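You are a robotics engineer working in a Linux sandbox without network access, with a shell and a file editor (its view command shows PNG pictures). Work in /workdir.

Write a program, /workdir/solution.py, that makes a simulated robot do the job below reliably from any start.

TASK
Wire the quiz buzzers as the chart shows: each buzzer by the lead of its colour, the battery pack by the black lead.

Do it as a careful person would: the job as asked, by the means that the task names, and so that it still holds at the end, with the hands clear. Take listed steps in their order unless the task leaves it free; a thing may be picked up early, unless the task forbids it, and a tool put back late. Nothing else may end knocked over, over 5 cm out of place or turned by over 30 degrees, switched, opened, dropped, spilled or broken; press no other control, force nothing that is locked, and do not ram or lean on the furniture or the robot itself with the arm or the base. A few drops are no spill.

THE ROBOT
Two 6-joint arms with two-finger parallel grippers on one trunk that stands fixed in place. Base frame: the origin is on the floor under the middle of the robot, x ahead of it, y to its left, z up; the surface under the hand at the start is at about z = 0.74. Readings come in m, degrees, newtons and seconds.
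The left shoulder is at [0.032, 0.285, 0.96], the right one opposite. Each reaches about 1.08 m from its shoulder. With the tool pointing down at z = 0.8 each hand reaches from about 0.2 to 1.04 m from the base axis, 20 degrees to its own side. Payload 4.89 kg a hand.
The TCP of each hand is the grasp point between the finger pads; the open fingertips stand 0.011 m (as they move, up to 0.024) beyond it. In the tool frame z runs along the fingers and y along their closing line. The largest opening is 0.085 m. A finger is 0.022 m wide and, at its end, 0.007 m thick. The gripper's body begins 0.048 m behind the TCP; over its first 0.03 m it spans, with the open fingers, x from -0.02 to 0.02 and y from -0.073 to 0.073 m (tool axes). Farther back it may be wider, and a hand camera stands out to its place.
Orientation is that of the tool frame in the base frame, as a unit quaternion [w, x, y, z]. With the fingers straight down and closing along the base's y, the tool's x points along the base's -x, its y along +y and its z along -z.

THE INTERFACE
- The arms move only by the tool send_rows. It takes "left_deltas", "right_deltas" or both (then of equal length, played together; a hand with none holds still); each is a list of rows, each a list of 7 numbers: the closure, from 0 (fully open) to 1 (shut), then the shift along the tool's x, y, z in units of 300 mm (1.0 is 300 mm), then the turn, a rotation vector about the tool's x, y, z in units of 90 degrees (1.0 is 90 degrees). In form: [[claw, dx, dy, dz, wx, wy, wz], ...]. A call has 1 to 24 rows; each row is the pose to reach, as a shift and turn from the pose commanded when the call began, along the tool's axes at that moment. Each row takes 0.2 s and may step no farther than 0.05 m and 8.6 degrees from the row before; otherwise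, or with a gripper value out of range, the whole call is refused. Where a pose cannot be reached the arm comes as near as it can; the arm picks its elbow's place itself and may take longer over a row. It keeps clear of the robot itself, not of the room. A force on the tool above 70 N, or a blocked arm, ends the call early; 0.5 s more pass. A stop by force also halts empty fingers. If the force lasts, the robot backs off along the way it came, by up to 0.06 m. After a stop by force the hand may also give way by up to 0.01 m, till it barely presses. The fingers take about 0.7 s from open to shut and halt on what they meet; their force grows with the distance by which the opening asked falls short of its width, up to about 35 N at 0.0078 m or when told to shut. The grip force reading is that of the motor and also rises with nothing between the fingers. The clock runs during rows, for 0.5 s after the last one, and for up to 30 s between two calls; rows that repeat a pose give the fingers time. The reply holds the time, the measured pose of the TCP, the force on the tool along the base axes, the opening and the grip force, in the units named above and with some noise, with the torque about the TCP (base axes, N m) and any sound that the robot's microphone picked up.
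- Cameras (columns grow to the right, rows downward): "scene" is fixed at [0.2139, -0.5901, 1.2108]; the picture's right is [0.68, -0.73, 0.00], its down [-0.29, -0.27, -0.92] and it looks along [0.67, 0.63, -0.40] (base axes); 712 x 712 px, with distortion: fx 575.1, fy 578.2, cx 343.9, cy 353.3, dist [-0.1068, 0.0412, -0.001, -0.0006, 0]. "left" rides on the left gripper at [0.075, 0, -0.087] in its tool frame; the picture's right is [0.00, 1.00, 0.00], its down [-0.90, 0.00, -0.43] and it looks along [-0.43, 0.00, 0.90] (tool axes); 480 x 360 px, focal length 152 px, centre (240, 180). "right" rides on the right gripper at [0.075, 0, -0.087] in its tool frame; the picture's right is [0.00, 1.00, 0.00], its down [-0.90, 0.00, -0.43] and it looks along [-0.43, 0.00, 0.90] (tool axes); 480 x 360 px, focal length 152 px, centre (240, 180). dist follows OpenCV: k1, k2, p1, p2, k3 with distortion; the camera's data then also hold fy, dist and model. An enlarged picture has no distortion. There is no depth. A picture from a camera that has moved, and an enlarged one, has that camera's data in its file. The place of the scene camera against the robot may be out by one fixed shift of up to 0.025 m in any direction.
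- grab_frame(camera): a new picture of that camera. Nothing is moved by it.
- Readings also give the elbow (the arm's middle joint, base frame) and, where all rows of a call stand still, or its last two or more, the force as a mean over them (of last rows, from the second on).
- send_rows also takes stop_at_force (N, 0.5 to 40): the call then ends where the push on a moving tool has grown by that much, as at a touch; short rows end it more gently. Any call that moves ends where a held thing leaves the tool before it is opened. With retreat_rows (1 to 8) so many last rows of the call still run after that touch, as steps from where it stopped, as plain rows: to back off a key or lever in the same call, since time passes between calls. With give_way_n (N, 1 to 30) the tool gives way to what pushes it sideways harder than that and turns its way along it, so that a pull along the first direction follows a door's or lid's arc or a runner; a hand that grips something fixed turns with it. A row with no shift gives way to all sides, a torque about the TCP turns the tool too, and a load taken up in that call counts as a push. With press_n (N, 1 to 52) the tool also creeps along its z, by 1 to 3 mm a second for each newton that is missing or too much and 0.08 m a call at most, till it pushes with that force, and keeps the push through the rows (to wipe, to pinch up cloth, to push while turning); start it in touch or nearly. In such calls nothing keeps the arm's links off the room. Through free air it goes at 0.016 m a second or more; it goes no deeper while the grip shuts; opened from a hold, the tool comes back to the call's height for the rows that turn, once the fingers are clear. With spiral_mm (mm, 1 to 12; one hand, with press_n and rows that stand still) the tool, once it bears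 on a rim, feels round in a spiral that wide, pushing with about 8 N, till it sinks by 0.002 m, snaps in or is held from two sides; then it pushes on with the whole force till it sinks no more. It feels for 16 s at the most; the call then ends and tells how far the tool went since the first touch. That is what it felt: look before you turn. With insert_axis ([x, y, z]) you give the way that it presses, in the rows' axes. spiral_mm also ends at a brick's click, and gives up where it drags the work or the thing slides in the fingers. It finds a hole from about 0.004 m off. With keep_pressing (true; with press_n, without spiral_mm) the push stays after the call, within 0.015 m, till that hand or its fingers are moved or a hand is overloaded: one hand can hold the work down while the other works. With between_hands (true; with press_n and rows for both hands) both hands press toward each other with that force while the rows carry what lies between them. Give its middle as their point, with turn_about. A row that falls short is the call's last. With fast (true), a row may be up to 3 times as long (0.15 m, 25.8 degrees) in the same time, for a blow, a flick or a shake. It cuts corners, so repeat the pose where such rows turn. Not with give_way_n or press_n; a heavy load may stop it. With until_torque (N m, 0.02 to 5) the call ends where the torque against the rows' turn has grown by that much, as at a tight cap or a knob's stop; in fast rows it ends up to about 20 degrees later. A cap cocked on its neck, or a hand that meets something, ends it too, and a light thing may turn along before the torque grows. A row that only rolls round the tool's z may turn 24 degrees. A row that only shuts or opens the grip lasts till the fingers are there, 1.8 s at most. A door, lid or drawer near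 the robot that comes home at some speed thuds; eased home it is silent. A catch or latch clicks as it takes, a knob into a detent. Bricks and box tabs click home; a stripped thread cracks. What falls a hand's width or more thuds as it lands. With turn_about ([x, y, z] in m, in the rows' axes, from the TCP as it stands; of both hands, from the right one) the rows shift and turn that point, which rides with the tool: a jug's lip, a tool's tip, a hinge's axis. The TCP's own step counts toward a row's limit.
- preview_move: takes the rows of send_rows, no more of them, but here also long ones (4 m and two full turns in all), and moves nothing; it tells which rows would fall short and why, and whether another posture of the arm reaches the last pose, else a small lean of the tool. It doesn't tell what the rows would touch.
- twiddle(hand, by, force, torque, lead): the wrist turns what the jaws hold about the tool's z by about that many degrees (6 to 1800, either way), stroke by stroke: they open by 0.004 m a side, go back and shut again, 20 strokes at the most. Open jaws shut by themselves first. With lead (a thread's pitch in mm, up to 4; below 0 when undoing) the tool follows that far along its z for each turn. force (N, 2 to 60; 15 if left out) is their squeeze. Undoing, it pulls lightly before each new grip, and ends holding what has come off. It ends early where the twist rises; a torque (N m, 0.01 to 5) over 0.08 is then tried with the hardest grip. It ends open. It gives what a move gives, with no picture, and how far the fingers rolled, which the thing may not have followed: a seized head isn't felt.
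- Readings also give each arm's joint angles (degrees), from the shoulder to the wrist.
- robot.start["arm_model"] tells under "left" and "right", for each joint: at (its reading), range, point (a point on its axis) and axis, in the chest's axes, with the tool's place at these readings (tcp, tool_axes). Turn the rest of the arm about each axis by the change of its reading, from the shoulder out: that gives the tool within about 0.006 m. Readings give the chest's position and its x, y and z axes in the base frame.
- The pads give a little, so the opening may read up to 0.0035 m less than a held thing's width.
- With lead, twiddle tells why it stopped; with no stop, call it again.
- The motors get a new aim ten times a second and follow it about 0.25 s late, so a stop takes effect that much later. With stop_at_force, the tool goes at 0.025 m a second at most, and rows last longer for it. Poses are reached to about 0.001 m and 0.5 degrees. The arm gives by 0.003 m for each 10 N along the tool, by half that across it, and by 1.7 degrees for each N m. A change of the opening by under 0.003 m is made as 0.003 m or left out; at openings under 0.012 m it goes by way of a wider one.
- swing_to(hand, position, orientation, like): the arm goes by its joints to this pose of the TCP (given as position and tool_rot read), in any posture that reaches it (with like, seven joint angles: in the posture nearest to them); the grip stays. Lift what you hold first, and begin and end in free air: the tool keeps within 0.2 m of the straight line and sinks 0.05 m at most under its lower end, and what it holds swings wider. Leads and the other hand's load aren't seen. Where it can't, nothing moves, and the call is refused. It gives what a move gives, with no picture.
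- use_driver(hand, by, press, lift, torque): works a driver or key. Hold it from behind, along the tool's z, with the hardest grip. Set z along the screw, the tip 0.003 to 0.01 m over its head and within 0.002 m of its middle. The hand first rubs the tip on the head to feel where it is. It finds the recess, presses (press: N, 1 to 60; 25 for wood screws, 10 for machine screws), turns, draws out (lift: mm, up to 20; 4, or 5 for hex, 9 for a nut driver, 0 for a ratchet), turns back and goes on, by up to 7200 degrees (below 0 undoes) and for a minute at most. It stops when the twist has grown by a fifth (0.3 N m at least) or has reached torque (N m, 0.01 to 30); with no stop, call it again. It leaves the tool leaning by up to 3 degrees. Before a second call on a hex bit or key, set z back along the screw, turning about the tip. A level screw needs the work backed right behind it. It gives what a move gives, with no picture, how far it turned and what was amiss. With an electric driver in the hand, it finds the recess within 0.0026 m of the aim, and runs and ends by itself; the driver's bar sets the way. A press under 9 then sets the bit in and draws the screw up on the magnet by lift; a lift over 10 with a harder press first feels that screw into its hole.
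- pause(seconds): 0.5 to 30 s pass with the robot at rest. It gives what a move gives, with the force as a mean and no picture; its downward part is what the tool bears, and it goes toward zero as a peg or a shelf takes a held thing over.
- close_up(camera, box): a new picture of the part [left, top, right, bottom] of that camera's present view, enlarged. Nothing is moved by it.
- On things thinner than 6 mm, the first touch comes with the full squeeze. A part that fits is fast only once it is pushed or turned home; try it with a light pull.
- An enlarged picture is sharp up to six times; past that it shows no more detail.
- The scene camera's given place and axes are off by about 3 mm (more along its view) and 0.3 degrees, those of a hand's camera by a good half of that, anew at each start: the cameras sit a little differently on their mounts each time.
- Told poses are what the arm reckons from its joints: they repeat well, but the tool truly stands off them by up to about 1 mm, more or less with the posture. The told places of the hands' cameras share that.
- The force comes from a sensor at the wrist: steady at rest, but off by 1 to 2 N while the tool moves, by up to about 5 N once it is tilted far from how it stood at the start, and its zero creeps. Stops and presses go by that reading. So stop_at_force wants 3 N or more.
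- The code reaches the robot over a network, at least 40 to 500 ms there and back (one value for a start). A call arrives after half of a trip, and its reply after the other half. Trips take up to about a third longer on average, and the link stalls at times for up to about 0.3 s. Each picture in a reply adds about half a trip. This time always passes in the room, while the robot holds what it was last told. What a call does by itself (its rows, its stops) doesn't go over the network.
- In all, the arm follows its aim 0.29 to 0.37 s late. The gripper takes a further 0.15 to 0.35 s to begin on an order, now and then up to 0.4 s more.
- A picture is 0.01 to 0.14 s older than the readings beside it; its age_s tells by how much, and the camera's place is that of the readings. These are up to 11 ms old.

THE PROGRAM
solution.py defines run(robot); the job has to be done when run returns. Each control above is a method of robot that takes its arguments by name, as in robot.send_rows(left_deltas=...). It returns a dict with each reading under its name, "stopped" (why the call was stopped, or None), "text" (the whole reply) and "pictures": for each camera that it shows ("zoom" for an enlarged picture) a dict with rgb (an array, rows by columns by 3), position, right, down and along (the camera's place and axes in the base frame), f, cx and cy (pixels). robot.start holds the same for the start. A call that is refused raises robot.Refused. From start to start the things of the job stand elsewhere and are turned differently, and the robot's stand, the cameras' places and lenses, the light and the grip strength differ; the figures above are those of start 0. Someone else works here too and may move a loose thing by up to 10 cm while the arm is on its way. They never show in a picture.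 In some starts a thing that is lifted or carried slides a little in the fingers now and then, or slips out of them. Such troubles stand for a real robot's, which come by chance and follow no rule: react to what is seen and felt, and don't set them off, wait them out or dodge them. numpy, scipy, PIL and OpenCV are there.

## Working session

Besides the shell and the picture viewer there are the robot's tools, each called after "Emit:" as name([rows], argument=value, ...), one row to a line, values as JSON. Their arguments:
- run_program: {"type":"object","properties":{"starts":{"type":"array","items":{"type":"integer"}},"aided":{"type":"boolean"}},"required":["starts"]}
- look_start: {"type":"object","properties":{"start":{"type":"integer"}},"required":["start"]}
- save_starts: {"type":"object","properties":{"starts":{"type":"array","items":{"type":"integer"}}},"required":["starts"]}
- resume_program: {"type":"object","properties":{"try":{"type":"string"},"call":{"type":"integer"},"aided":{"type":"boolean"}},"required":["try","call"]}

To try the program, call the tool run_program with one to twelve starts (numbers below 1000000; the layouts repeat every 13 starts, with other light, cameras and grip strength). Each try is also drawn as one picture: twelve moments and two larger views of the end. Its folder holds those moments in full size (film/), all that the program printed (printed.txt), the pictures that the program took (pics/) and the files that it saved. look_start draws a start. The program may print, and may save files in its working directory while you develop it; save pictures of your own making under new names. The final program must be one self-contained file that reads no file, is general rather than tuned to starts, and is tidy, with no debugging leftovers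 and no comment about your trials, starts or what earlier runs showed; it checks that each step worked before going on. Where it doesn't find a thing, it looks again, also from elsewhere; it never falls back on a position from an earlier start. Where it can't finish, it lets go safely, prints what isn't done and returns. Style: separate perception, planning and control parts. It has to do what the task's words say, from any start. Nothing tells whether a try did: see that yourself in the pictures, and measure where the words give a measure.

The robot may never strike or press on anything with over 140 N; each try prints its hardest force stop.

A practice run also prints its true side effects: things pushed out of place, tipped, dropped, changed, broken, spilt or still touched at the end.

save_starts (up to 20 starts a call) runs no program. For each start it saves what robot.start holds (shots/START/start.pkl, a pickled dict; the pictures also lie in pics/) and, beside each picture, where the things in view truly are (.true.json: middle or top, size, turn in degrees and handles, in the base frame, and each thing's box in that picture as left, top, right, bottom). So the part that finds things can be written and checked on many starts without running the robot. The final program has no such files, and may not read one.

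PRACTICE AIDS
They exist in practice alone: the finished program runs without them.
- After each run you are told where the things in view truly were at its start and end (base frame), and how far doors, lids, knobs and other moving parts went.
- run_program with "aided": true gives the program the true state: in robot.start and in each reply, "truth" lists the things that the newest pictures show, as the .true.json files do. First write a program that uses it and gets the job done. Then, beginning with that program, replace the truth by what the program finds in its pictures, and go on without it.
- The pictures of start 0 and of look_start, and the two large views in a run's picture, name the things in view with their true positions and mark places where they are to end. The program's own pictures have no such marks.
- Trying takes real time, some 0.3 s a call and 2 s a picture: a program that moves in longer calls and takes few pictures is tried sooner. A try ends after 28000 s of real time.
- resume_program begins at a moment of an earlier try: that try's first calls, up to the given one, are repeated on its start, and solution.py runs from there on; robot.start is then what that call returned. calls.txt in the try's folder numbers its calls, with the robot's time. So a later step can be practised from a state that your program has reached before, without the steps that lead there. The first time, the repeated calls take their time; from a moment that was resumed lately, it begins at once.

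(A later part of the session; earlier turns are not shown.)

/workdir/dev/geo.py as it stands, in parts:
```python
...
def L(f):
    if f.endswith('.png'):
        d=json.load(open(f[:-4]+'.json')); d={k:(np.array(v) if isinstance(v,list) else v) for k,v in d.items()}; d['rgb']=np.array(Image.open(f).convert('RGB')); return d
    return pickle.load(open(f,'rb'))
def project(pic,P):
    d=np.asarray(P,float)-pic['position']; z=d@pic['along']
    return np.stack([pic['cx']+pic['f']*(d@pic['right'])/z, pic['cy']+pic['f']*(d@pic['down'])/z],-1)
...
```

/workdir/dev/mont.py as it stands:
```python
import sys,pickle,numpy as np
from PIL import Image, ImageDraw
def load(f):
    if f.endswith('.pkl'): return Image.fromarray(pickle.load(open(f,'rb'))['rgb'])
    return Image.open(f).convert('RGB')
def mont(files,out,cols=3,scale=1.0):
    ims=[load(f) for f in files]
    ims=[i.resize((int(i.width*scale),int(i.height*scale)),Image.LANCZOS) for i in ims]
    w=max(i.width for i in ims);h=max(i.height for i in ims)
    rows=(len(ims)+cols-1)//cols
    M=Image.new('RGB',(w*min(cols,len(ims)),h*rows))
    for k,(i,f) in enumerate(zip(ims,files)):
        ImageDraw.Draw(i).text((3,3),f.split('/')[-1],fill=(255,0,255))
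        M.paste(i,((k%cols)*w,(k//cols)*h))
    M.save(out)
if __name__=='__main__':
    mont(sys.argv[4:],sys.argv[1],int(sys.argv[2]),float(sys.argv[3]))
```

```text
move left 7 real 2.6 t 8.3 [0.6244, 0.3302, 0.9317] [0.2, -1.9, 2.2] 0.0851 None []
grab real 0.8
zoom real 0.9 (360, 480, 3) 304.7 242.0 226.0
move left 9 real 2.5 t 12.4 [0.7855, 0.0493, 0.9426] [-0.7, -1.3, 1.8] 0.0851 None []
grab real 1.4
zoom real 0.9 (360, 480, 3) 380.8 240.0 240.0
move left 6 real 2.1 t 15.6 [0.8304, 0.0805, 1.0504] [-1.8, -4.5, 4.5] 0.0851 None []
grab real 0.7
zoom real 0.7 (360, 480, 3) 380.8 290.0 292.5
time: 15.6
left_position: [0.8304, 0.0805, 1.0504]
left_tool_rot: [0.537, 0.003, 0.843, -0.001]
left_force: [-1.8, -4.5, 4.5]
left_torque: [0.23, 0.46, 0.56]
left_grip_width: 0.0851
left_finger_force: 0.0
left_joint angles: [19.6, 39.2, 0.0, 86.1, 189.0, 107.5, 8.3]
left_elbow: [0.3109, 0.3232, 1.29]
right_position: [0.4998, -0.4496, 1.0798]
right_tool_rot: [0.0, 0.0, 1.0, 0.0]
right_force: [-0.1, 0.3, 0.8]
right_torque: [-0.02, -0.01, 0.0]
right_grip_width: 0.0851
right_finger_force: 0.1
right_joint angles: [-21.6, -9.2, 0.0, 107.7, 98.5, 90.0, -21.6]
right_elbow: [-0.0012, -0.3889, 1.3799]
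left joints allow a turn about the tool's z of: [180.0, -160.0]
chest position: [0.0002, 0.0001, 0.9601]
chest axes: [[1.0, 0.0, -0.0001], [0.0, 1.0, 0.0], [0.0001, 0.0, 1.0]]
move left 13 real 4.5 t 20.2 [0.4991, 0.449, 1.0791] [0.1, -0.3, 0.2] 0.0851 None []
move right 11 real 3.0 t 23.4 [0.8648, -0.2405, 1.0141] [-0.3, 0.5, 0.0] 0.0851 None []
grab real 0.7
zoom real 1.0 (360, 480, 3) 304.7 240.0 320.0
move right 7 real 3.1 t 26.8 [0.6245, -0.2004, 0.9315] [0.3, 0.1, 1.3] 0.0851 None []
grab real 1.5
zoom real 0.9 (360, 480, 3) 380.8 240.0 237.5
move right 11 real 3.3 t 30.9 [0.7004, -0.2499, 1.0497] [-0.9, 0.4, -0.5] 0.0851 None []
move right 9 real 3.2 t 33.8 [0.8354, -0.1619, 1.0331] [0.1, 0.5, 0.2] 0.0851 None []
grab real 1.2
right hand would fall short: row 2 (row 2: joint 3 at its end (1 is at the shoulder); short by 0.38 m and 0.0 degrees; no clear posture reaches the last pose from here) ['stopped', 'text', 'right hand would fall short', 'pictures']
every row is in reach ['stopped', 'text', 'every row is in reach', 'pictures']
right hand would fall short: row 1 (row 1: joint 6 at its end (1 is at the shoulder); short by 0.002 m and 55.0 degrees; another posture of the arm reaches the last pose) ['stopped', 'text', 'right hand would fall short', 'pictures']

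start 7: the program ran to its end; ended at 39 s after 26 calls; force stops 0; side effects: none; picture: runs/006_start7/film.png
truly, at the start (base frame, m): black lead middle [0.995, 0.485, 0.743]; black plug middle [0.843, 0.503, 0.748], turned 111.0 degrees; black plug middle [0.895, 0.369, 0.748], turned 111.0 degrees; red lead middle [0.936, 0.219, 0.743]; red plug middle [0.825, 0.235, 0.748], turned 77.0 degrees; red plug middle [0.805, 0.149, 0.748], turned 77.0 degrees; yellow lead middle [0.98, -0.219, 0.744]; yellow plug middle [0.875, -0.118, 0.748], turned 63.0 degrees; yellow plug middle [0.855, -0.167, 0.748], turned 48.0 degrees; green lead middle [0.952, -0.28, 0.744]; green plug middle [0.808, -0.243, 0.748], turned 89.0 degrees; green plug middle [0.818, -0.313, 0.748], turned 87.0 degrees; blue lead middle [0.975, -0.403, 0.743]; blue plug middle [0.835, -0.366, 0.748], turned 90.0 degrees; blue plug middle [0.835, -0.44, 0.748], turned 90.0 degrees
truly, at the end (base frame, m): black lead middle [0.995, 0.485, 0.743]; black plug middle [0.843, 0.503, 0.748], turned 111.0 degrees; black plug middle [0.895, 0.369, 0.748], turned 111.0 degrees; red lead middle [0.936, 0.219, 0.743]; red plug middle [0.825, 0.235, 0.748], turned 77.0 degrees; red plug middle [0.805, 0.149, 0.748], turned 77.0 degrees; yellow lead middle [0.98, -0.219, 0.744]; yellow plug middle [0.875, -0.118, 0.748], turned 63.0 degrees; yellow plug middle [0.855, -0.167, 0.748], turned 48.0 degrees; green lead middle [0.952, -0.28, 0.744]; green plug middle [0.808, -0.243, 0.748], turned 89.0 degrees; green plug middle [0.818, -0.313, 0.748], turned 87.0 degrees; blue lead middle [0.975, -0.403, 0.743]; blue plug middle [0.835, -0.366, 0.748], turned 90.0 degrees; blue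 plug middle [0.835, -0.44, 0.748], turned 90.0 degrees; wiring chart middle [1.199, -0.045, 0.873], turned -82.0 degrees
6, 1.0794] [0.3, 0.4, -0.3] 0.0851 None []
move left 10 real 3.3 t 5.4 [0.865, 0.3503, 1.0118] [-0.2, 0.2, -0.4] 0.0851 None []
grab real 1.4
zoom real 0.9 (360, 480, 3) 304.7 240.0 320.0
move left 7 real 2.2 t 9.2 [0.6246, 0.3296, 0.9336] [0.2, 0.5, 0.7] 0.0851 None []
grab real 0.8
zoom real 1.0 (360, 480, 3) 304.7 240.0 228.0
move left 9 real 2.9 t 13.3 [0.784, 0.0499, 0.9416] [-0.6, 0.8, 1.0] 0.0851 None []
grab real 1.4
zoom real 0.9 (360, 480, 3) 380.8 240.0 240.0
move left 6 real 2.0 t 16.7 [0.831, 0.0792, 1.0517] [-0.5, 1.9, 1.6] 0.0851 None []
grab real 0.8
zoom real 0.8 (360, 480, 3) 380.8 290.0 292.5
time: 16.7
left_position: [0.831, 0.0792, 1.0517]
left_tool_rot: [0.537, 0.001, 0.843, 0.002]
left_force: [-0.5, 1.9, 1.6]
left_torque: [-0.18, 0.19, -0.27]
left_grip_width: 0.0851
left_finger_force: 0.0
left_joint angles: [19.8, 39.3, 0.0, 85.7, 188.6, 108.0, 8.4]
left_elbow: [0.311, 0.322, 1.2888]
right_position: [0.5002, -0.4497, 1.0799]
right_tool_rot: [0.0, 0.0, 1.0, 0.0]
right_force: [0.0, 0.3, -0.3]
right_torque: [-0.03, -0.01, 0.0]
right_grip_width: 0.0851
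right_finger_force: 0.2
right_joint angles: [-21.6, -9.1, 0.0, 107.6, 98.5, 90.0, -21.5]
right_elbow: [-0.0, -0.3891, 1.3799]
left joints allow a turn about the tool's z of: [180.0, -160.0]
chest position: [-0.0001, 0.0001, 0.9601]
chest axes: [[1.0, 0.0, 0.0], [0.0, 1.0, 0.0], [0.0, 0.0, 1.0]]
move left 13 real 3.1 t 21.4 [0.5009, 0.4506, 1.0797] [-0.2, 0.0, -0.1] 0.0851 None []
move right 11 real 3.9 t 25.5 [0.8647, -0.241, 1.0141] [-0.5, -0.1, -0.3] 0.0851 None []
grab real 1.1
zoom real 0.8 (360, 480, 3) 304.7 240.0 320.0
move right 7 real 2.9 t 29.8 [0.6252, -0.1988, 0.9315] [0.0, 0.5, -0.2] 0.0851 None []
grab real 0.8
zoom real 1.0 (360, 480, 3) 380.8 245.0 237.5
move right 11 real 4.1 t 34.4 [0.6993, -0.2493, 1.0506] [0.7, 0.4, -0.2] 0.0851 None []
move right 9 real 3.0 t 37.1 [0.8353, -0.1626, 1.0333] [0.1, 0.0, 0.2] 0.0851 None []
grab real 0.8
right hand would fall short: row 2 (row 2: joint 3 at its end (1 is at the shoulder); short by 0.38 m and 0.0 degrees; no clear posture reaches the last pose from here) ['stopped', 'text', 'right hand would fall short', 'pictures']
every row is in reach ['stopped', 'text', 'every row is in reach', 'pictures']
right hand would fall short: row 1 (row 1: joint 6 at its end (1 is at the shoulder); short by 0.002 m and 56.0 degrees; another posture of the arm reaches the last pose) ['stopped', 'text', 'right hand would fall short', 'pictures']

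start 8: the program ran to its end; ended at 27 s after 26 calls; force stops 0; side effects: none; picture: runs/006_start8/film.png
truly, at the start (base frame, m): black lead middle [0.946, 0.487, 0.743]; black plug middle [0.794, 0.511, 0.748], turned 109.0 degrees; black plug middle [0.841, 0.375, 0.748], turned 109.0 degrees; red lead middle [1.048, 0.263, 0.743]; red plug middle [0.943, 0.31, 0.748], turned 90.0 degrees; red plug middle [0.944, 0.222, 0.748], turned 90.0 degrees; yellow lead middle [0.904, -0.135, 0.746]; yellow plug middle [0.828, -0.012, 0.748], turned 61.0 degrees; yellow plug middle [0.794, -0.078, 0.748], turned 62.0 degrees; green lead middle [0.997, -0.174, 0.743]; green plug middle [0.853, -0.166, 0.748], turned 102.0 degrees; green plug middle [0.868, -0.238, 0.748], turned 102.0 degrees; blue lead middle [0.918, -0.333, 0.743]; blue plug middle [0.783, -0.383, 0.748], turned 125.0 degrees; blue plug middle [0.826, -0.443, 0.748], turned 125.0 degrees
truly, at the end (base frame, m): black lead middle [0.946, 0.487, 0.743]; black plug middle [0.794, 0.511, 0.748], turned 109.0 degrees; black plug middle [0.841, 0.375, 0.748], turned 109.0 degrees; red lead middle [1.048, 0.263, 0.743]; red plug middle [0.943, 0.31, 0.748], turned 90.0 degrees; red plug middle [0.944, 0.222, 0.748], turned 90.0 degrees; yellow lead middle [0.904, -0.135, 0.746]; yellow plug middle [0.828, -0.012, 0.748], turned 61.0 degrees; yellow plug middle [0.794, -0.078, 0.748], turned 62.0 degrees; green lead middle [0.997, -0.174, 0.743]; green plug middle [0.853, -0.166, 0.748], turned 102.0 degrees; green plug middle [0.868, -0.238, 0.748], turned 102.0 degrees; blue lead middle [0.918, -0.333, 0.743]; blue plug middle [0.783, -0.383, 0.748], turned 125.0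 degrees; blue plug middle [0.826, -0.443, 0.748], turned 125.0 degrees
 [-0.4, -0.4, 0.2] 0.0853 None []
move left 6 real 1.5 t 3.9 [0.8651, 0.3496, 1.0131] [-0.1, -0.2, -0.5] 0.0853 None []
grab real 0.6
zoom real 0.6 (360, 480, 3) 304.7 240.0 320.0
move left 7 real 1.7 t 6.5 [0.6244, 0.3303, 0.9325] [0.8, 0.5, 0.1] 0.0853 None []
grab real 1.0
zoom real 0.6 (360, 480, 3) 304.7 242.0 226.0
move left 9 real 2.5 t 9.3 [0.785, 0.0498, 0.9437] [0.0, 1.7, -0.2] 0.0853 None []
grab real 0.9
zoom real 0.6 (360, 480, 3) 380.8 240.0 242.5
move left 5 real 1.4 t 11.4 [0.8306, 0.0809, 1.0508] [-0.8, 1.9, -1.3] 0.0853 None []
grab real 0.5
zoom real 1.0 (360, 480, 3) 380.8 290.0 290.0
time: 11.4
left_position: [0.8306, 0.0809, 1.0508]
left_tool_rot: [0.534, 0.0, 0.846, -0.002]
left_force: [-0.8, 1.9, -1.3]
left_torque: [-0.12, -0.27, -0.23]
left_grip_width: 0.0853
left_finger_force: 0.1
left_joint angles: [19.5, 38.9, 0.0, 86.1, 188.3, 107.3, 8.8]
left_elbow: [0.3091, 0.3241, 1.2911]
right_position: [0.5002, -0.4497, 1.0803]
right_tool_rot: [0.0, 0.0, 1.0, -0.001]
right_force: [0.3, -1.0, 0.3]
right_torque: [0.14, 0.04, 0.0]
right_grip_width: 0.0853
right_finger_force: 0.1
right_joint angles: [-21.5, -9.1, 0.0, 107.6, 98.5, 90.1, -21.5]
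right_elbow: [-0.0, -0.389, 1.3799]
left joints allow a turn about the tool's z of: [180.0, -160.0]
chest position: [0.0001, 0.0001, 0.9601]
chest axes: [[1.0, 0.0, 0.0], [0.0, 1.0, 0.0], [0.0, 0.0, 1.0]]
move left 13 real 3.2 t 15.0 [0.4986, 0.4483, 1.078] [0.4, -0.4, -0.8] 0.0853 None []
move right 11 real 2.8 t 18.0 [0.8647, -0.2394, 1.0136] [-0.7, -0.1, 1.3] 0.0853 None []
grab real 1.1
zoom real 0.6 (360, 480, 3) 304.7 240.0 320.0
move right 7 real 2.6 t 20.5 [0.6245, -0.2004, 0.9325] [-0.8, -1.9, -0.6] 0.0853 None []
grab real 0.6
zoom real 0.6 (360, 480, 3) 380.8 240.0 237.5
move right 11 real 3.0 t 23.8 [0.7005, -0.2506, 1.0501] [-0.1, -0.3, 0.5] 0.0853 None []
move right 9 real 2.7 t 26.4 [0.8351, -0.1623, 1.032] [-0.1, -0.1, 0.1] 0.0853 None []
grab real 0.6
right hand would fall short: row 2 (row 2: joint 3 at its end (1 is at the shoulder); short by 0.379 m and 0.0 degrees; no clear posture reaches the last pose from here) ['stopped', 'text', 'right hand would fall short', 'pictures']
every row is in reach ['stopped', 'text', 'every row is in reach', 'pictures']
right hand would fall short: row 1 (row 1: joint 6 at its end (1 is at the shoulder); short by 0.002 m and 55.0 degrees; another posture of the arm reaches the last pose) ['stopped', 'text', 'right hand would fall short', 'pictures']

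start 9: the program ran to its end; ended at 30 s after 26 calls; force stops 0; side effects: none; picture: runs/006_start9/film.png
truly, at the start (base frame, m): black lead middle [0.993, 0.46, 0.743]; black plug middle [0.844, 0.497, 0.748], turned 104.0 degrees; black plug middle [0.878, 0.357, 0.748], turned 104.0 degrees; red lead middle [0.982, 0.218, 0.743]; red plug middle [0.862, 0.295, 0.748], turned 70.0 degrees; red plug middle [0.831, 0.213, 0.748], turned 70.0 degrees; yellow lead middle [0.968, -0.119, 0.743]; yellow plug middle [0.823, -0.119, 0.748], turned 108.0 degrees; yellow plug middle [0.845, -0.19, 0.748], turned 108.0 degrees; green lead middle [1.0, -0.284, 0.743]; green plug middle [0.862, -0.241, 0.748], turned 88.0 degrees; green plug middle [0.859, -0.315, 0.748], turned 88.0 degrees; blue lead middle [0.877, -0.368, 0.743]; blue plug middle [0.734, -0.353, 0.748], turned 99.0 degrees; blue plug middle [0.745, -0.426, 0.748], turned 99.0 degrees
truly, at the end (base frame, m): black lead middle [0.993, 0.46, 0.743]; black plug middle [0.844, 0.497, 0.748], turned 104.0 degrees; black plug middle [0.878, 0.357, 0.748], turned 104.0 degrees; red lead middle [0.982, 0.218, 0.743]; red plug middle [0.862, 0.295, 0.748], turned 70.0 degrees; red plug middle [0.831, 0.213, 0.748], turned 70.0 degrees; yellow lead middle [0.968, -0.119, 0.743]; yellow plug middle [0.823, -0.119, 0.748], turned 108.0 degrees; yellow plug middle [0.845, -0.19, 0.748], turned 108.0 degrees; green lead middle [1.0, -0.284, 0.743]; green plug middle [0.862, -0.241, 0.748], turned 88.0 degrees; green plug middle [0.859, -0.315, 0.748], turned 88.0 degrees; blue lead middle [0.877, -0.368, 0.743]; blue plug middle [0.734, -0.353, 0.748], turned 99.0 degrees;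 blue plug middle [0.745, -0.426, 0.748], turned 99.0 degrees
.0, 0.1, 0.0] 0.0851 None []
move left 10 real 2.0 t 4.6 [0.8645, 0.3506, 1.0131] [-0.1, 0.2, 0.1] 0.0851 None []
grab real 0.6
zoom real 0.7 (360, 480, 3) 304.7 240.0 320.0
move left 7 real 2.1 t 7.3 [0.6247, 0.3296, 0.9323] [-0.2, -1.5, -1.7] 0.0851 None []
grab real 0.6
zoom real 0.6 (360, 480, 3) 304.7 242.0 226.0
move left 9 real 2.1 t 10.4 [0.7856, 0.0503, 0.9437] [-0.6, -1.1, -1.8] 0.0851 None []
grab real 1.2
zoom real 0.7 (360, 480, 3) 380.8 242.5 242.5
move left 6 real 2.6 t 13.0 [0.8312, 0.0807, 1.0508] [-1.6, -2.6, -4.5] 0.0851 None []
grab real 0.6
zoom real 0.6 (360, 480, 3) 380.8 292.5 292.5
time: 13.0
left_position: [0.8312, 0.0807, 1.0508]
left_tool_rot: [0.537, -0.002, 0.843, 0.0]
left_force: [-1.6, -2.6, -4.5]
left_torque: [0.11, -0.62, 0.34]
left_grip_width: 0.0851
left_finger_force: 0.1
left_joint angles: [19.7, 39.2, 0.0, 85.9, 188.7, 107.7, 8.7]
left_elbow: [0.3109, 0.3231, 1.2889]
right_position: [0.5002, -0.4496, 1.08]
right_tool_rot: [0.001, 0.001, 1.0, 0.0]
right_force: [-0.2, 0.4, 0.1]
right_torque: [-0.06, -0.03, 0.01]
right_grip_width: 0.0851
right_finger_force: 0.1
right_joint angles: [-21.5, -9.2, 0.0, 107.7, 98.6, 90.0, -21.4]
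right_elbow: [-0.0009, -0.3889, 1.3801]
left joints allow a turn about the tool's z of: [180.0, -160.0]
chest position: [-0.0, 0.0001, 0.9598]
chest axes: [[1.0, 0.0, 0.0], [0.0, 1.0, 0.0], [0.0, 0.0, 1.0]]
move left 13 real 3.3 t 16.9 [0.5016, 0.4507, 1.0785] [-0.3, 0.1, 0.1] 0.0851 None []
move right 11 real 3.5 t 19.9 [0.8638, -0.2388, 1.012] [-0.6, 0.3, 0.4] 0.0851 None []
grab real 0.9
zoom real 0.6 (360, 480, 3) 304.7 240.0 320.0
move right 7 real 2.1 t 22.6 [0.6245, -0.2013, 0.9336] [0.4, -0.4, 2.7] 0.0851 None []
grab real 1.2
zoom real 0.7 (360, 480, 3) 380.8 240.0 237.5
move right 11 real 3.1 t 26.1 [0.7001, -0.2505, 1.0497] [-0.5, 0.5, -0.3] 0.0851 None []
move right 9 real 1.9 t 28.9 [0.8349, -0.1619, 1.0332] [0.1, 0.2, 0.0] 0.0851 None []
grab real 1.1
right hand would fall short: row 2 (row 2: joint 3 at its end (1 is at the shoulder); short by 0.379 m and 0.0 degrees; no clear posture reaches the last pose from here) ['stopped', 'text', 'right hand would fall short', 'pictures']
every row is in reach ['stopped', 'text', 'every row is in reach', 'pictures']
right hand would fall short: row 1 (row 1: joint 6 at its end (1 is at the shoulder); short by 0.002 m and 55.0 degrees; another posture of the arm reaches the last pose) ['stopped', 'text', 'right hand would fall short', 'pictures']

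start 10: the program ran to its end; ended at 32 s after 26 calls; force stops 0; side effects: none; picture: runs/006_start10/film.png
truly, at the start (base frame, m): black lead middle [1.024, 0.526, 0.743]; black plug middle [0.87, 0.522, 0.748], turned 119.0 degrees; black plug middle [0.941, 0.397, 0.748], turned 119.0 degrees; red lead middle [1.04, 0.271, 0.743]; red plug middle [0.946, 0.324, 0.748], turned 84.0 degrees; yellow lead middle [1.009, -0.209, 0.743]; yellow plug middle [0.906, -0.108, 0.748], turned 60.0 degrees; yellow plug middle [0.869, -0.173, 0.748], turned 60.0 degrees; green lead middle [0.983, -0.216, 0.745]; green plug middle [0.838, -0.235, 0.748], turned 112.0 degrees; green plug middle [0.871, -0.303, 0.748], turned 110.0 degrees; blue lead middle [0.856, -0.358, 0.743]; blue plug middle [0.712, -0.328, 0.748], turned 97.0 degrees; blue plug middle [0.721, -0.402, 0.748], turned 97.0 degrees
truly, at the end (base frame, m): black lead middle [1.024, 0.526, 0.743]; black plug middle [0.87, 0.522, 0.748], turned 119.0 degrees; black plug middle [0.941, 0.397, 0.748], turned 119.0 degrees; red lead middle [1.04, 0.271, 0.743]; red plug middle [0.946, 0.324, 0.748], turned 84.0 degrees; red plug middle [0.937, 0.236, 0.748], turned 84.0 degrees; yellow lead middle [1.009, -0.209, 0.743]; yellow plug middle [0.906, -0.108, 0.748], turned 60.0 degrees; yellow plug middle [0.869, -0.173, 0.748], turned 60.0 degrees; green lead middle [0.983, -0.216, 0.745]; green plug middle [0.838, -0.235, 0.748], turned 112.0 degrees; green plug middle [0.871, -0.303, 0.748], turned 110.0 degrees; blue lead middle [0.856, -0.358, 0.743]; blue plug middle [0.712, -0.328, 0.748], turned 97.0 degrees; blue plug middle [0.721, -0.402, 0.748], turned 97.0 degrees
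1.0799] [1.0, 0.2, -0.5] 0.0851 None []
move left 14 real 3.4 t 5.9 [0.8651, 0.3497, 1.0128] [0.0, -0.5, -0.6] 0.0851 None []
grab real 1.2
zoom real 1.0 (360, 480, 3) 304.7 240.0 320.0
move left 7 real 2.1 t 8.7 [0.6245, 0.33, 0.9327] [1.2, 0.8, -0.1] 0.0851 None []
grab real 3.1
zoom real 0.8 (360, 480, 3) 304.7 242.0 228.0
move left 9 real 2.8 t 12.1 [0.7852, 0.0496, 0.9425] [0.8, 0.8, -0.5] 0.0851 None []
grab real 1.2
zoom real 0.8 (360, 480, 3) 380.8 242.5 240.0
move left 6 real 1.7 t 14.7 [0.831, 0.0812, 1.0512] [1.3, 2.4, -0.4] 0.0851 None []
grab real 0.7
zoom real 0.7 (360, 480, 3) 380.8 290.0 290.0
time: 14.7
left_position: [0.831, 0.0812, 1.0512]
left_tool_rot: [0.535, 0.0, 0.845, -0.005]
left_force: [1.3, 2.4, -0.4]
left_torque: [-0.18, 0.07, -0.37]
left_grip_width: 0.0851
left_finger_force: 0.0
left_joint angles: [19.4, 39.0, 0.0, 86.1, 188.5, 107.1, 8.9]
left_elbow: [0.31, 0.324, 1.2901]
right_position: [0.4999, -0.4497, 1.0799]
right_tool_rot: [0.001, 0.0, 1.0, 0.0]
right_force: [0.4, -0.7, -0.4]
right_torque: [0.1, 0.04, -0.01]
right_grip_width: 0.0851
right_finger_force: 0.1
right_joint angles: [-21.5, -9.2, 0.0, 107.7, 98.5, 90.0, -21.5]
right_elbow: [-0.0011, -0.388, 1.3801]
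left joints allow a turn about the tool's z of: [180.0, -160.0]
chest position: [-0.0, 0.0, 0.9599]
chest axes: [[1.0, 0.0, 0.0], [0.0, 1.0, 0.0001], [0.0, -0.0001, 1.0]]
move left 13 real 2.9 t 18.7 [0.4989, 0.4479, 1.08] [0.7, -0.2, -0.8] 0.0851 None []
move right 11 real 4.0 t 21.8 [0.8652, -0.2398, 1.0126] [0.2, 0.1, -0.9] 0.0851 None []
grab real 0.9
zoom real 0.8 (360, 480, 3) 304.7 240.0 320.0
move right 7 real 2.3 t 24.6 [0.6237, -0.2005, 0.9336] [0.8, 0.7, -0.5] 0.0851 None []
grab real 1.2
zoom real 0.8 (360, 480, 3) 380.8 240.0 237.5
move right 11 real 3.5 t 28.2 [0.7013, -0.2497, 1.05] [0.4, 0.0, -0.5] 0.0851 None []
move right 9 real 3.2 t 30.8 [0.8342, -0.1632, 1.0338] [-0.7, -0.3, -0.8] 0.0851 None []
grab real 1.2
right hand would fall short: row 2 (row 2: joint 3 at its end (1 is at the shoulder); short by 0.375 m and 0.0 degrees; no clear posture reaches the last pose from here) ['stopped', 'text', 'right hand would fall short', 'pictures']
every row is in reach ['stopped', 'text', 'every row is in reach', 'pictures']
right hand would fall short: row 1 (row 1: joint 6 at its end (1 is at the shoulder); short by 0.002 m and 55.0 degrees; another posture of the arm reaches the last pose) ['stopped', 'text', 'right hand would fall short', 'pictures']

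start 11: the program ran to its end; ended at 26 s after 26 calls; force stops 0; side effects: none; picture: runs/006_start11/film.png
truly, at the start (base frame, m): black lead middle [1.019, 0.389, 0.743]; black plug middle [0.866, 0.4, 0.748], turned 114.0 degrees; black plug middle [0.924, 0.268, 0.748], turned 114.0 degrees; red lead middle [0.927, 0.246, 0.743]; red plug middle [0.829, 0.246, 0.748], turned 70.0 degrees; red plug middle [0.799, 0.163, 0.748], turned 70.0 degrees; yellow lead middle [0.9, -0.037, 0.782]; yellow plug middle [0.807, -0.055, 0.748], turned 100.0 degrees; yellow plug middle [0.82, -0.128, 0.748], turned 100.0 degrees; green lead middle [0.949, -0.178, 0.743]; green plug middle [0.807, -0.206, 0.748], turned 116.0 degrees; green plug middle [0.839, -0.272, 0.748], turned 116.0 degrees; blue lead middle [0.927, -0.386, 0.743]; blue plug middle [0.794, -0.329, 0.748], turned 82.0 degrees; blue plug middle [0.784, -0.403, 0.748], turned 82.0 degrees
truly, at the end (base frame, m): black lead middle [1.019, 0.389, 0.743]; black plug middle [0.866, 0.4, 0.748], turned 114.0 degrees; black plug middle [0.924, 0.268, 0.748], turned 114.0 degrees; red lead middle [0.927, 0.246, 0.743]; red plug middle [0.829, 0.246, 0.748], turned 70.0 degrees; red plug middle [0.799, 0.163, 0.748], turned 70.0 degrees; yellow lead middle [0.9, -0.037, 0.782]; yellow plug middle [0.807, -0.055, 0.748], turned 100.0 degrees; yellow plug middle [0.82, -0.128, 0.748], turned 100.0 degrees; green lead middle [0.949, -0.178, 0.743]; green plug middle [0.807, -0.206, 0.748], turned 116.0 degrees; green plug middle [0.839, -0.272, 0.748], turned 116.0 degrees; blue lead middle [0.927, -0.386, 0.743]; blue plug middle [0.794, -0.329, 0.748], turned 82.0 degrees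; blue plug middle [0.784, -0.403, 0.748], turned 82.0 degrees; wiring chart middle [1.172, 0.036, 0.873], turned -87.0 degrees
-0.45, 1.0802] [-0.2, 0.5, -0.4] 0.0851 None []
move left 8 real 2.6 t 4.2 [0.8645, 0.3495, 1.0127] [-0.2, -0.1, 0.5] 0.0851 None []
grab real 0.6
zoom real 0.6 (360, 480, 3) 304.7 240.0 320.0
move left 7 real 3.0 t 6.4 [0.6249, 0.3306, 0.9329] [1.0, -0.6, 2.0] 0.0851 None []
grab real 1.4
zoom real 0.7 (360, 480, 3) 304.7 242.0 228.0
move left 9 real 2.0 t 9.1 [0.7848, 0.0499, 0.9427] [1.0, -0.8, 2.3] 0.0851 None []
grab real 0.7
zoom real 0.6 (360, 480, 3) 380.8 242.5 240.0
move left 6 real 2.0 t 11.2 [0.8304, 0.0809, 1.0512] [0.7, -2.0, 2.9] 0.0851 None []
grab real 0.6
zoom real 0.6 (360, 480, 3) 380.8 290.0 292.5
time: 11.2
left_position: [0.8304, 0.0809, 1.0512]
left_tool_rot: [0.537, 0.001, 0.844, -0.003]
left_force: [0.7, -2.0, 2.9]
left_torque: [0.2, 0.33, 0.22]
left_grip_width: 0.0851
left_finger_force: 0.0
left_joint angles: [19.5, 39.0, 0.0, 86.1, 188.7, 107.3, 8.6]
left_elbow: [0.31, 0.3239, 1.29]
right_position: [0.5003, -0.45, 1.0802]
right_tool_rot: [0.0, 0.001, 1.0, 0.0]
right_force: [-0.4, 0.4, -0.3]
right_torque: [-0.05, -0.07, 0.0]
right_grip_width: 0.0851
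right_finger_force: 0.1
right_joint angles: [-21.6, -9.1, 0.0, 107.5, 98.4, 90.0, -21.5]
right_elbow: [0.0, -0.3891, 1.38]
left joints allow a turn about the tool's z of: [180.0, -160.0]
chest position: [-0.0, -0.0002, 0.9601]
chest axes: [[1.0, 0.0, 0.0], [0.0, 1.0, 0.0], [0.0, 0.0, 1.0]]
move left 13 real 3.6 t 14.6 [0.4984, 0.4478, 1.0791] [0.9, -0.4, 0.2] 0.0851 None []
move right 11 real 3.9 t 17.6 [0.8642, -0.2387, 1.0123] [-0.3, 0.0, -1.4] 0.0851 None []
grab real 0.6
zoom real 0.5 (360, 480, 3) 304.7 240.0 320.0
move right 7 real 2.4 t 19.9 [0.6241, -0.201, 0.9331] [1.8, 1.4, -1.5] 0.0851 None []
grab real 1.0
zoom real 0.6 (360, 480, 3) 380.8 240.0 237.5
move right 11 real 1.7 t 22.9 [0.6997, -0.2502, 1.0497] [0.0, 0.2, 0.1] 0.0851 None []
move right 9 real 1.8 t 25.4 [0.8355, -0.1627, 1.0335] [-0.4, 0.0, -0.5] 0.0851 None []
grab real 0.9
right hand would fall short: row 2 (row 2: joint 3 at its end (1 is at the shoulder); short by 0.379 m and 0.0 degrees; no clear posture reaches the last pose from here) ['stopped', 'text', 'right hand would fall short', 'pictures']
every row is in reach ['stopped', 'text', 'every row is in reach', 'pictures']
right hand would fall short: row 1 (row 1: joint 6 at its end (1 is at the shoulder); short by 0.002 m and 55.0 degrees; another posture of the arm reaches the last pose) ['stopped', 'text', 'right hand would fall short', 'pictures']

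start 12: the program ran to its end; ended at 29 s after 26 calls; force stops 0; side effects: none; picture: runs/006_start12/film.png
truly, at the start (base frame, m): black lead middle [1.026, 0.404, 0.743]; black plug middle [0.872, 0.398, 0.748], turned 120.0 degrees; black plug middle [0.945, 0.274, 0.748], turned 120.0 degrees; red lead middle [0.984, 0.244, 0.743]; red plug middle [0.846, 0.297, 0.748], turned 87.0 degrees; red plug middle [0.84, 0.209, 0.748], turned 86.0 degrees; yellow lead middle [0.971, -0.126, 0.743]; yellow plug middle [0.829, -0.103, 0.748], turned 96.0 degrees; yellow plug middle [0.836, -0.176, 0.748], turned 96.0 degrees; green lead middle [0.982, -0.297, 0.743]; green plug middle [0.855, -0.228, 0.748], turned 76.0 degrees; green plug middle [0.838, -0.3, 0.748], turned 76.0 degrees; blue lead middle [0.899, -0.379, 0.743]; blue plug middle [0.757, -0.349, 0.748], turned 93.0 degrees; blue plug middle [0.761, -0.423, 0.748], turned 93.0 degrees
truly, at the end (base frame, m): black lead middle [1.026, 0.404, 0.743]; black plug middle [0.872, 0.398, 0.748], turned 120.0 degrees; black plug middle [0.945, 0.274, 0.748], turned 120.0 degrees; red lead middle [0.984, 0.244, 0.743]; red plug middle [0.846, 0.297, 0.748], turned 87.0 degrees; red plug middle [0.84, 0.209, 0.748], turned 86.0 degrees; yellow lead middle [0.971, -0.126, 0.743]; yellow plug middle [0.829, -0.103, 0.748], turned 96.0 degrees; yellow plug middle [0.836, -0.176, 0.748], turned 96.0 degrees; green lead middle [0.982, -0.297, 0.743]; green plug middle [0.855, -0.228, 0.748], turned 76.0 degrees; green plug middle [0.838, -0.3, 0.748], turned 76.0 degrees; blue lead middle [0.899, -0.379, 0.743]; blue plug middle [0.757, -0.349, 0.748], turned 93.0 degrees;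 blue plug middle [0.761, -0.423, 0.748], turned 93.0 degrees
.0797] [0.0, 0.3, 0.1] 0.0851 None []
move left 7 real 1.8 t 4.1 [0.8649, 0.3501, 1.0136] [0.0, -0.9, -0.1] 0.0851 None []
grab real 0.6
zoom real 0.6 (360, 480, 3) 304.7 240.0 320.0
move left 7 real 1.9 t 6.6 [0.6247, 0.3307, 0.9321] [-0.4, -1.2, -0.3] 0.0851 None []
grab real 1.1
zoom real 0.5 (360, 480, 3) 304.7 242.0 226.0
move left 9 real 2.5 t 10.2 [0.7855, 0.0508, 0.9432] [-0.6, -0.6, -1.6] 0.0851 None []
grab real 0.6
zoom real 0.5 (360, 480, 3) 380.8 240.0 242.5
move left 6 real 3.1 t 13.4 [0.8304, 0.0785, 1.0506] [-3.3, -0.5, -3.1] 0.0851 None []
grab real 1.2
zoom real 0.5 (360, 480, 3) 380.8 292.5 292.5
time: 13.4
left_position: [0.8304, 0.0785, 1.0506]
left_tool_rot: [0.538, 0.0, 0.843, 0.003]
left_force: [-3.3, -0.5, -3.1]
left_torque: [0.02, -0.62, 0.05]
left_grip_width: 0.0851
left_finger_force: 0.1
left_joint angles: [20.0, 39.4, 0.0, 85.7, 188.8, 108.3, 8.5]
left_elbow: [0.311, 0.321, 1.288]
right_position: [0.5002, -0.4497, 1.0798]
right_tool_rot: [0.0, 0.0, 1.0, -0.001]
right_force: [0.0, -0.1, 0.2]
right_torque: [0.02, 0.0, 0.02]
right_grip_width: 0.0851
right_finger_force: 0.1
right_joint angles: [-21.5, -9.1, 0.0, 107.6, 98.5, 90.0, -21.6]
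right_elbow: [0.0, -0.3891, 1.3802]
left joints allow a turn about the tool's z of: [180.0, -160.0]
chest position: [0.0, -0.0, 0.9601]
chest axes: [[1.0, 0.0, 0.0], [0.0, 1.0, 0.0], [0.0, 0.0, 1.0]]
move left 13 real 2.8 t 17.0 [0.5012, 0.4515, 1.0803] [-0.4, -0.9, -0.9] 0.0851 None []
move right 11 real 2.8 t 20.1 [0.865, -0.2394, 1.0129] [0.2, -0.2, -0.3] 0.0851 None []
grab real 1.2
zoom real 0.5 (360, 480, 3) 304.7 240.0 320.0
move right 7 real 1.5 t 22.5 [0.6244, -0.2003, 0.9329] [0.7, -1.1, -1.7] 0.0851 None []
grab real 0.6
zoom real 0.5 (360, 480, 3) 380.8 242.5 240.0
move right 11 real 3.0 t 25.7 [0.7001, -0.2503, 1.0497] [-0.1, 0.5, -0.1] 0.0851 None []
move right 9 real 2.7 t 28.2 [0.8351, -0.163, 1.0316] [-0.3, -0.4, 0.6] 0.0851 None []
grab real 0.6
right hand would fall short: row 2 (row 2: joint 3 at its end (1 is at the shoulder); short by 0.38 m and 0.0 degrees; no clear posture reaches the last pose from here) ['stopped', 'text', 'right hand would fall short', 'pictures']
every row is in reach ['stopped', 'text', 'every row is in reach', 'pictures']
right hand would fall short: row 1 (row 1: joint 6 at its end (1 is at the shoulder); short by 0.002 m and 55.0 degrees; another posture of the arm reaches the last pose) ['stopped', 'text', 'right hand would fall short', 'pictures']
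```

```bash
cd /workdir
python3 dev/mont.py tmp/a.png 4 0.85 $(for i in 1 4 5 6 8 10; do echo runs/006_start$i/L_over2.pkl runs/006_start$i/R_over2.pkl; done) runs/006_start3/L_chart2.pkl runs/006_start7/L_chart2.pkl runs/006_start6/L_unit2.pkl runs/006_start9/L_front2.pkl
```

```text
(no output)
```

View /workdir/tmp/a.png

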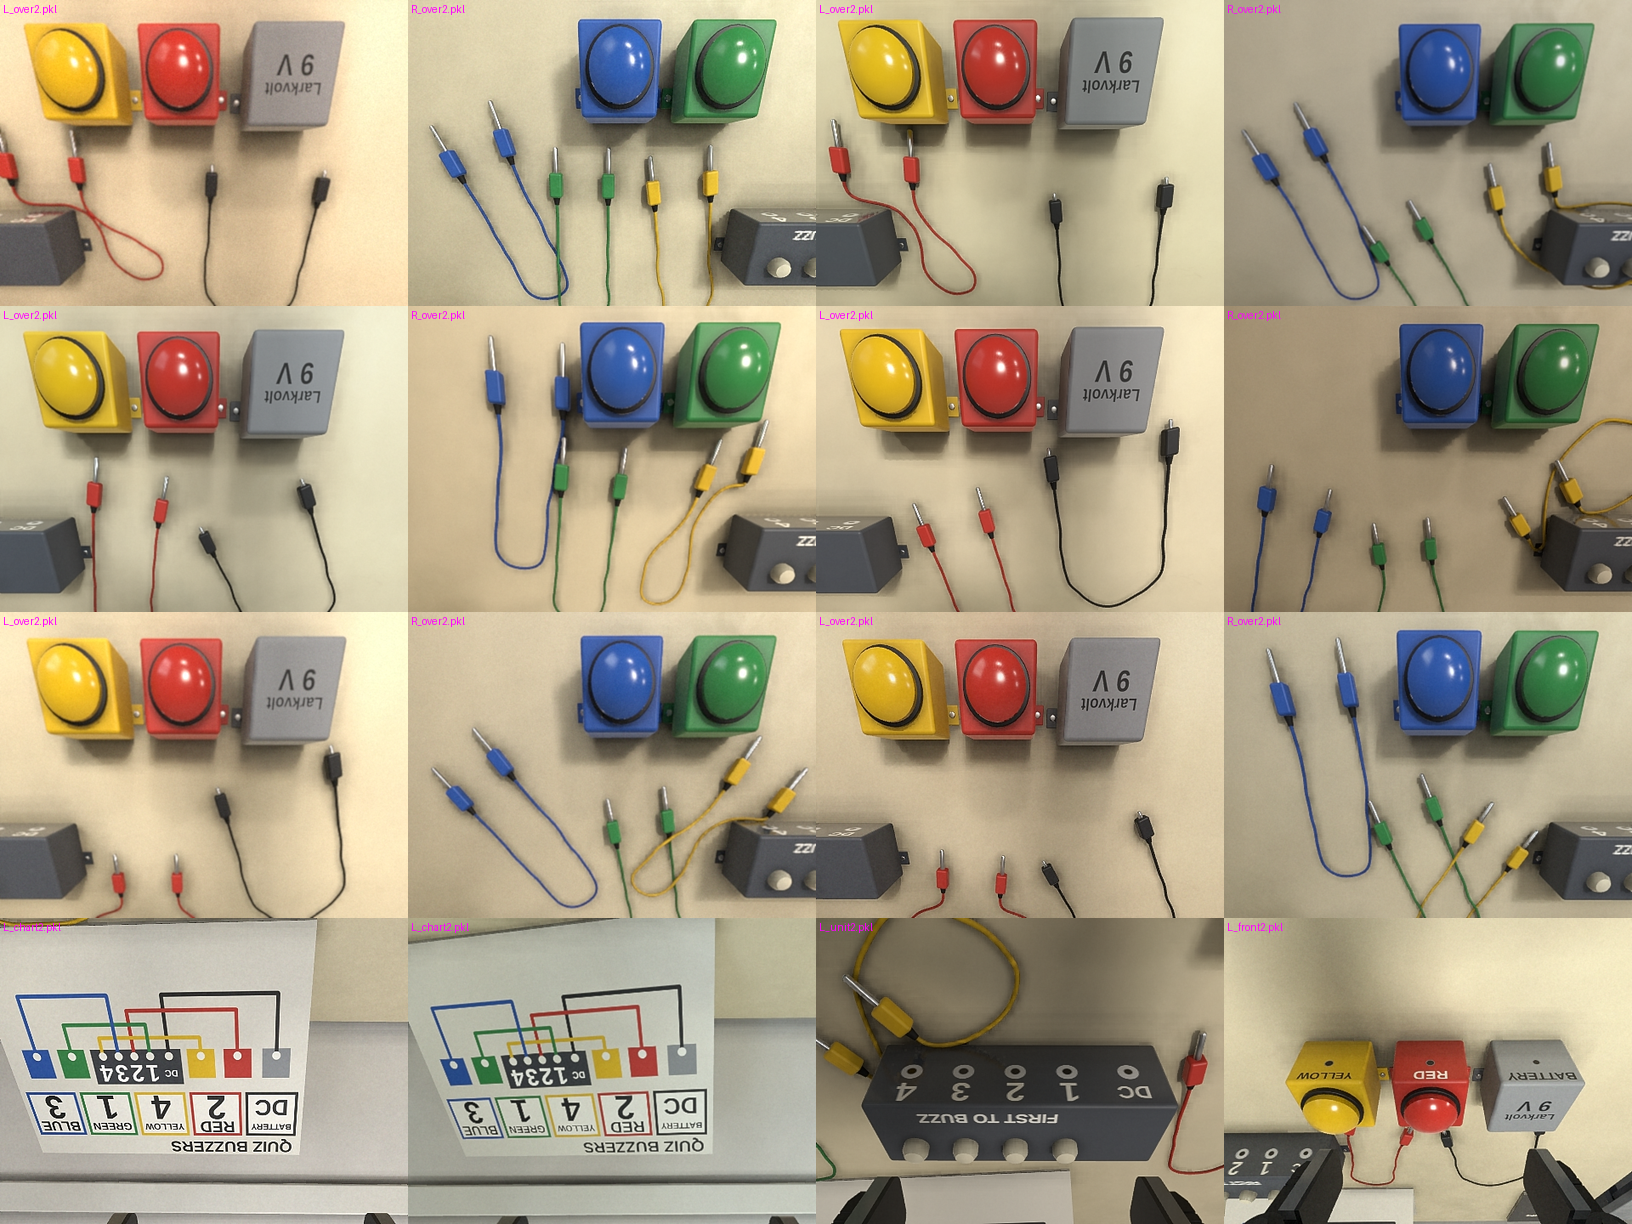

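```bash
cd /workdir; cat >> dev/geo.py <<'E'
def start_plugs(i):
    seen={}
    for c in ('scene','left','right'):
        for th in json.load(open(f'/workdir/shots/{i%13}/pics/000_{c}.true.json'))['things']:
            if 'plug' in th['name']: seen[(th['name'],tuple(th['centre']))]=th
    out=[]
    for th in seen.values():
        col=th['name'].split()[0]; yaw=th['yaw']+90; d=np.array([np.cos(np.radians(yaw)),np.sin(np.radians(yaw)),0])
        out.append((col,np.array(th['centre'])-(0 if col=='black' else 0.01)*d,yaw))
    return out
E
python3 - <<'E'
import sys; sys.path.insert(0,'dev')
from geo import *
np.set_printoptions(precision=2,suppress=True)
for i in range(1,13):
    for n in ('L_over2','R_over2'):
        p=L(f'runs/006_start{i}/{n}.pkl'); im=p['rgb'].astype(float)
        t=np.median(im.reshape(-1,3),0)
        s=f'{i:2d}{n[0]} table {t.astype(int)} '
        done=set()
        for col,c,yaw in start_plugs(i):
            u,v=project(p,c+[0,0,0.008]).astype(int)
            if 3<u<477 and 3<v<357 and col not in done:
                done.add(col); m=im[v-2:v+3,u-2:u+3].reshape(-1,3).mean(0); s+=f' {col[:3]} {m.astype(int)}'
        if n[0]=='L':
            for nm,P in (('bat',[0.70,0.44,0.808]),('unit',[0.90,0.15,0.818])):
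                u,v=project(p,P).astype(int); u=max(u,3); s+=f' {nm} {im[v-2:v+3,u-2:u+3].reshape(-1,3).mean(0).astype(int)}'
        print(s)
E
```

```text
 1L table [216 185 147]  bla [64 58 53] red [212  65  53] bat [169 159 151] unit [88 87 87]
 1R table [200 189 158]  yel [238 198  58] gre [ 68 144  81] blu [ 59  95 169]
 2L table [194 176 145]  bla [57 55 54] red [199  64  54] bat [148 148 148] unit [81 83 88]
 2R table [154 141 116]  yel [186 149  47] gre [ 53 110  59] blu [ 42  68 122]
 3L table [170 156 130]  bla [46 47 46] red [166  57  49] bat [127 129 130] unit [70 72 78]
 3R table [142 137 118]  yel [163 135  35] gre [ 46 102  59] blu [ 40  67 127]
 4L table [184 170 138]  bla [54 54 53] red [187  63  52] bat [138 141 138] unit [76 80 84]
 4R table [161 152 133]  yel [192 158  48] gre [ 50 109  63] blu [ 43  72 138]
 5L table [189 176 148]  bla [53 53 53] red [190  65  57] bat [145 150 152] unit [77 82 88]
 5R table [203 183 149]  yel [228 181  57] gre [ 69 134  74] blu [ 52  75 127]
 6L table [188 170 138]  bla [65 64 62] red [187  60  51] bat [140 139 137] unit [77 79 83]
 6R table [153 136 110]  yel [176 136  35] gre [47 97 52] blu [ 38  63 114]
 7L table [154 147 125]  bla [42 44 44] red [154  51  44] bat [120 129 132] unit [62 68 72]
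 7R table [154 144 116]  yel [179 144  32] gre [48 99 54] blu [ 40  68 122]
 8L table [213 190 154]  bla [67 63 61] red [199  65  54] bat [159 157 154] unit [87 88 92]
 8R table [190 175 147]  yel [215 173  56] gre [ 66 134  76] blu [ 54  86 159]
 9L table [200 184 149]  bla [57 58 55] red [205  67  56] bat [150 151 150] unit [84 88 92]
 9R table [177 164 134]  yel [211 171  46] gre [ 56 122  66] blu [ 50  79 142]
10L table [186 165 134]  bla [50 46 45] red [169  54  46] bat [140 137 135] unit [76 76 79]
10R table [173 163 139]  yel [199 162  40] gre [ 58 124  70] blu [ 53  84 154]
11L table [169 158 131]  bla [39 40 40] red [173  58  49] bat [126 131 132] unit [70 75 80]
11R table [161 150 130]  yel [193 157  49] gre [ 55 110  67] blu [ 44  73 139]
12L table [158 139 113]  bla [37 35 34] red [154  48  40] bat [123 120 119] unit [62 62 65]
12R table [141 124 101]  yel [172 132  33] gre [46 93 51] blu [ 38  59 107]
```

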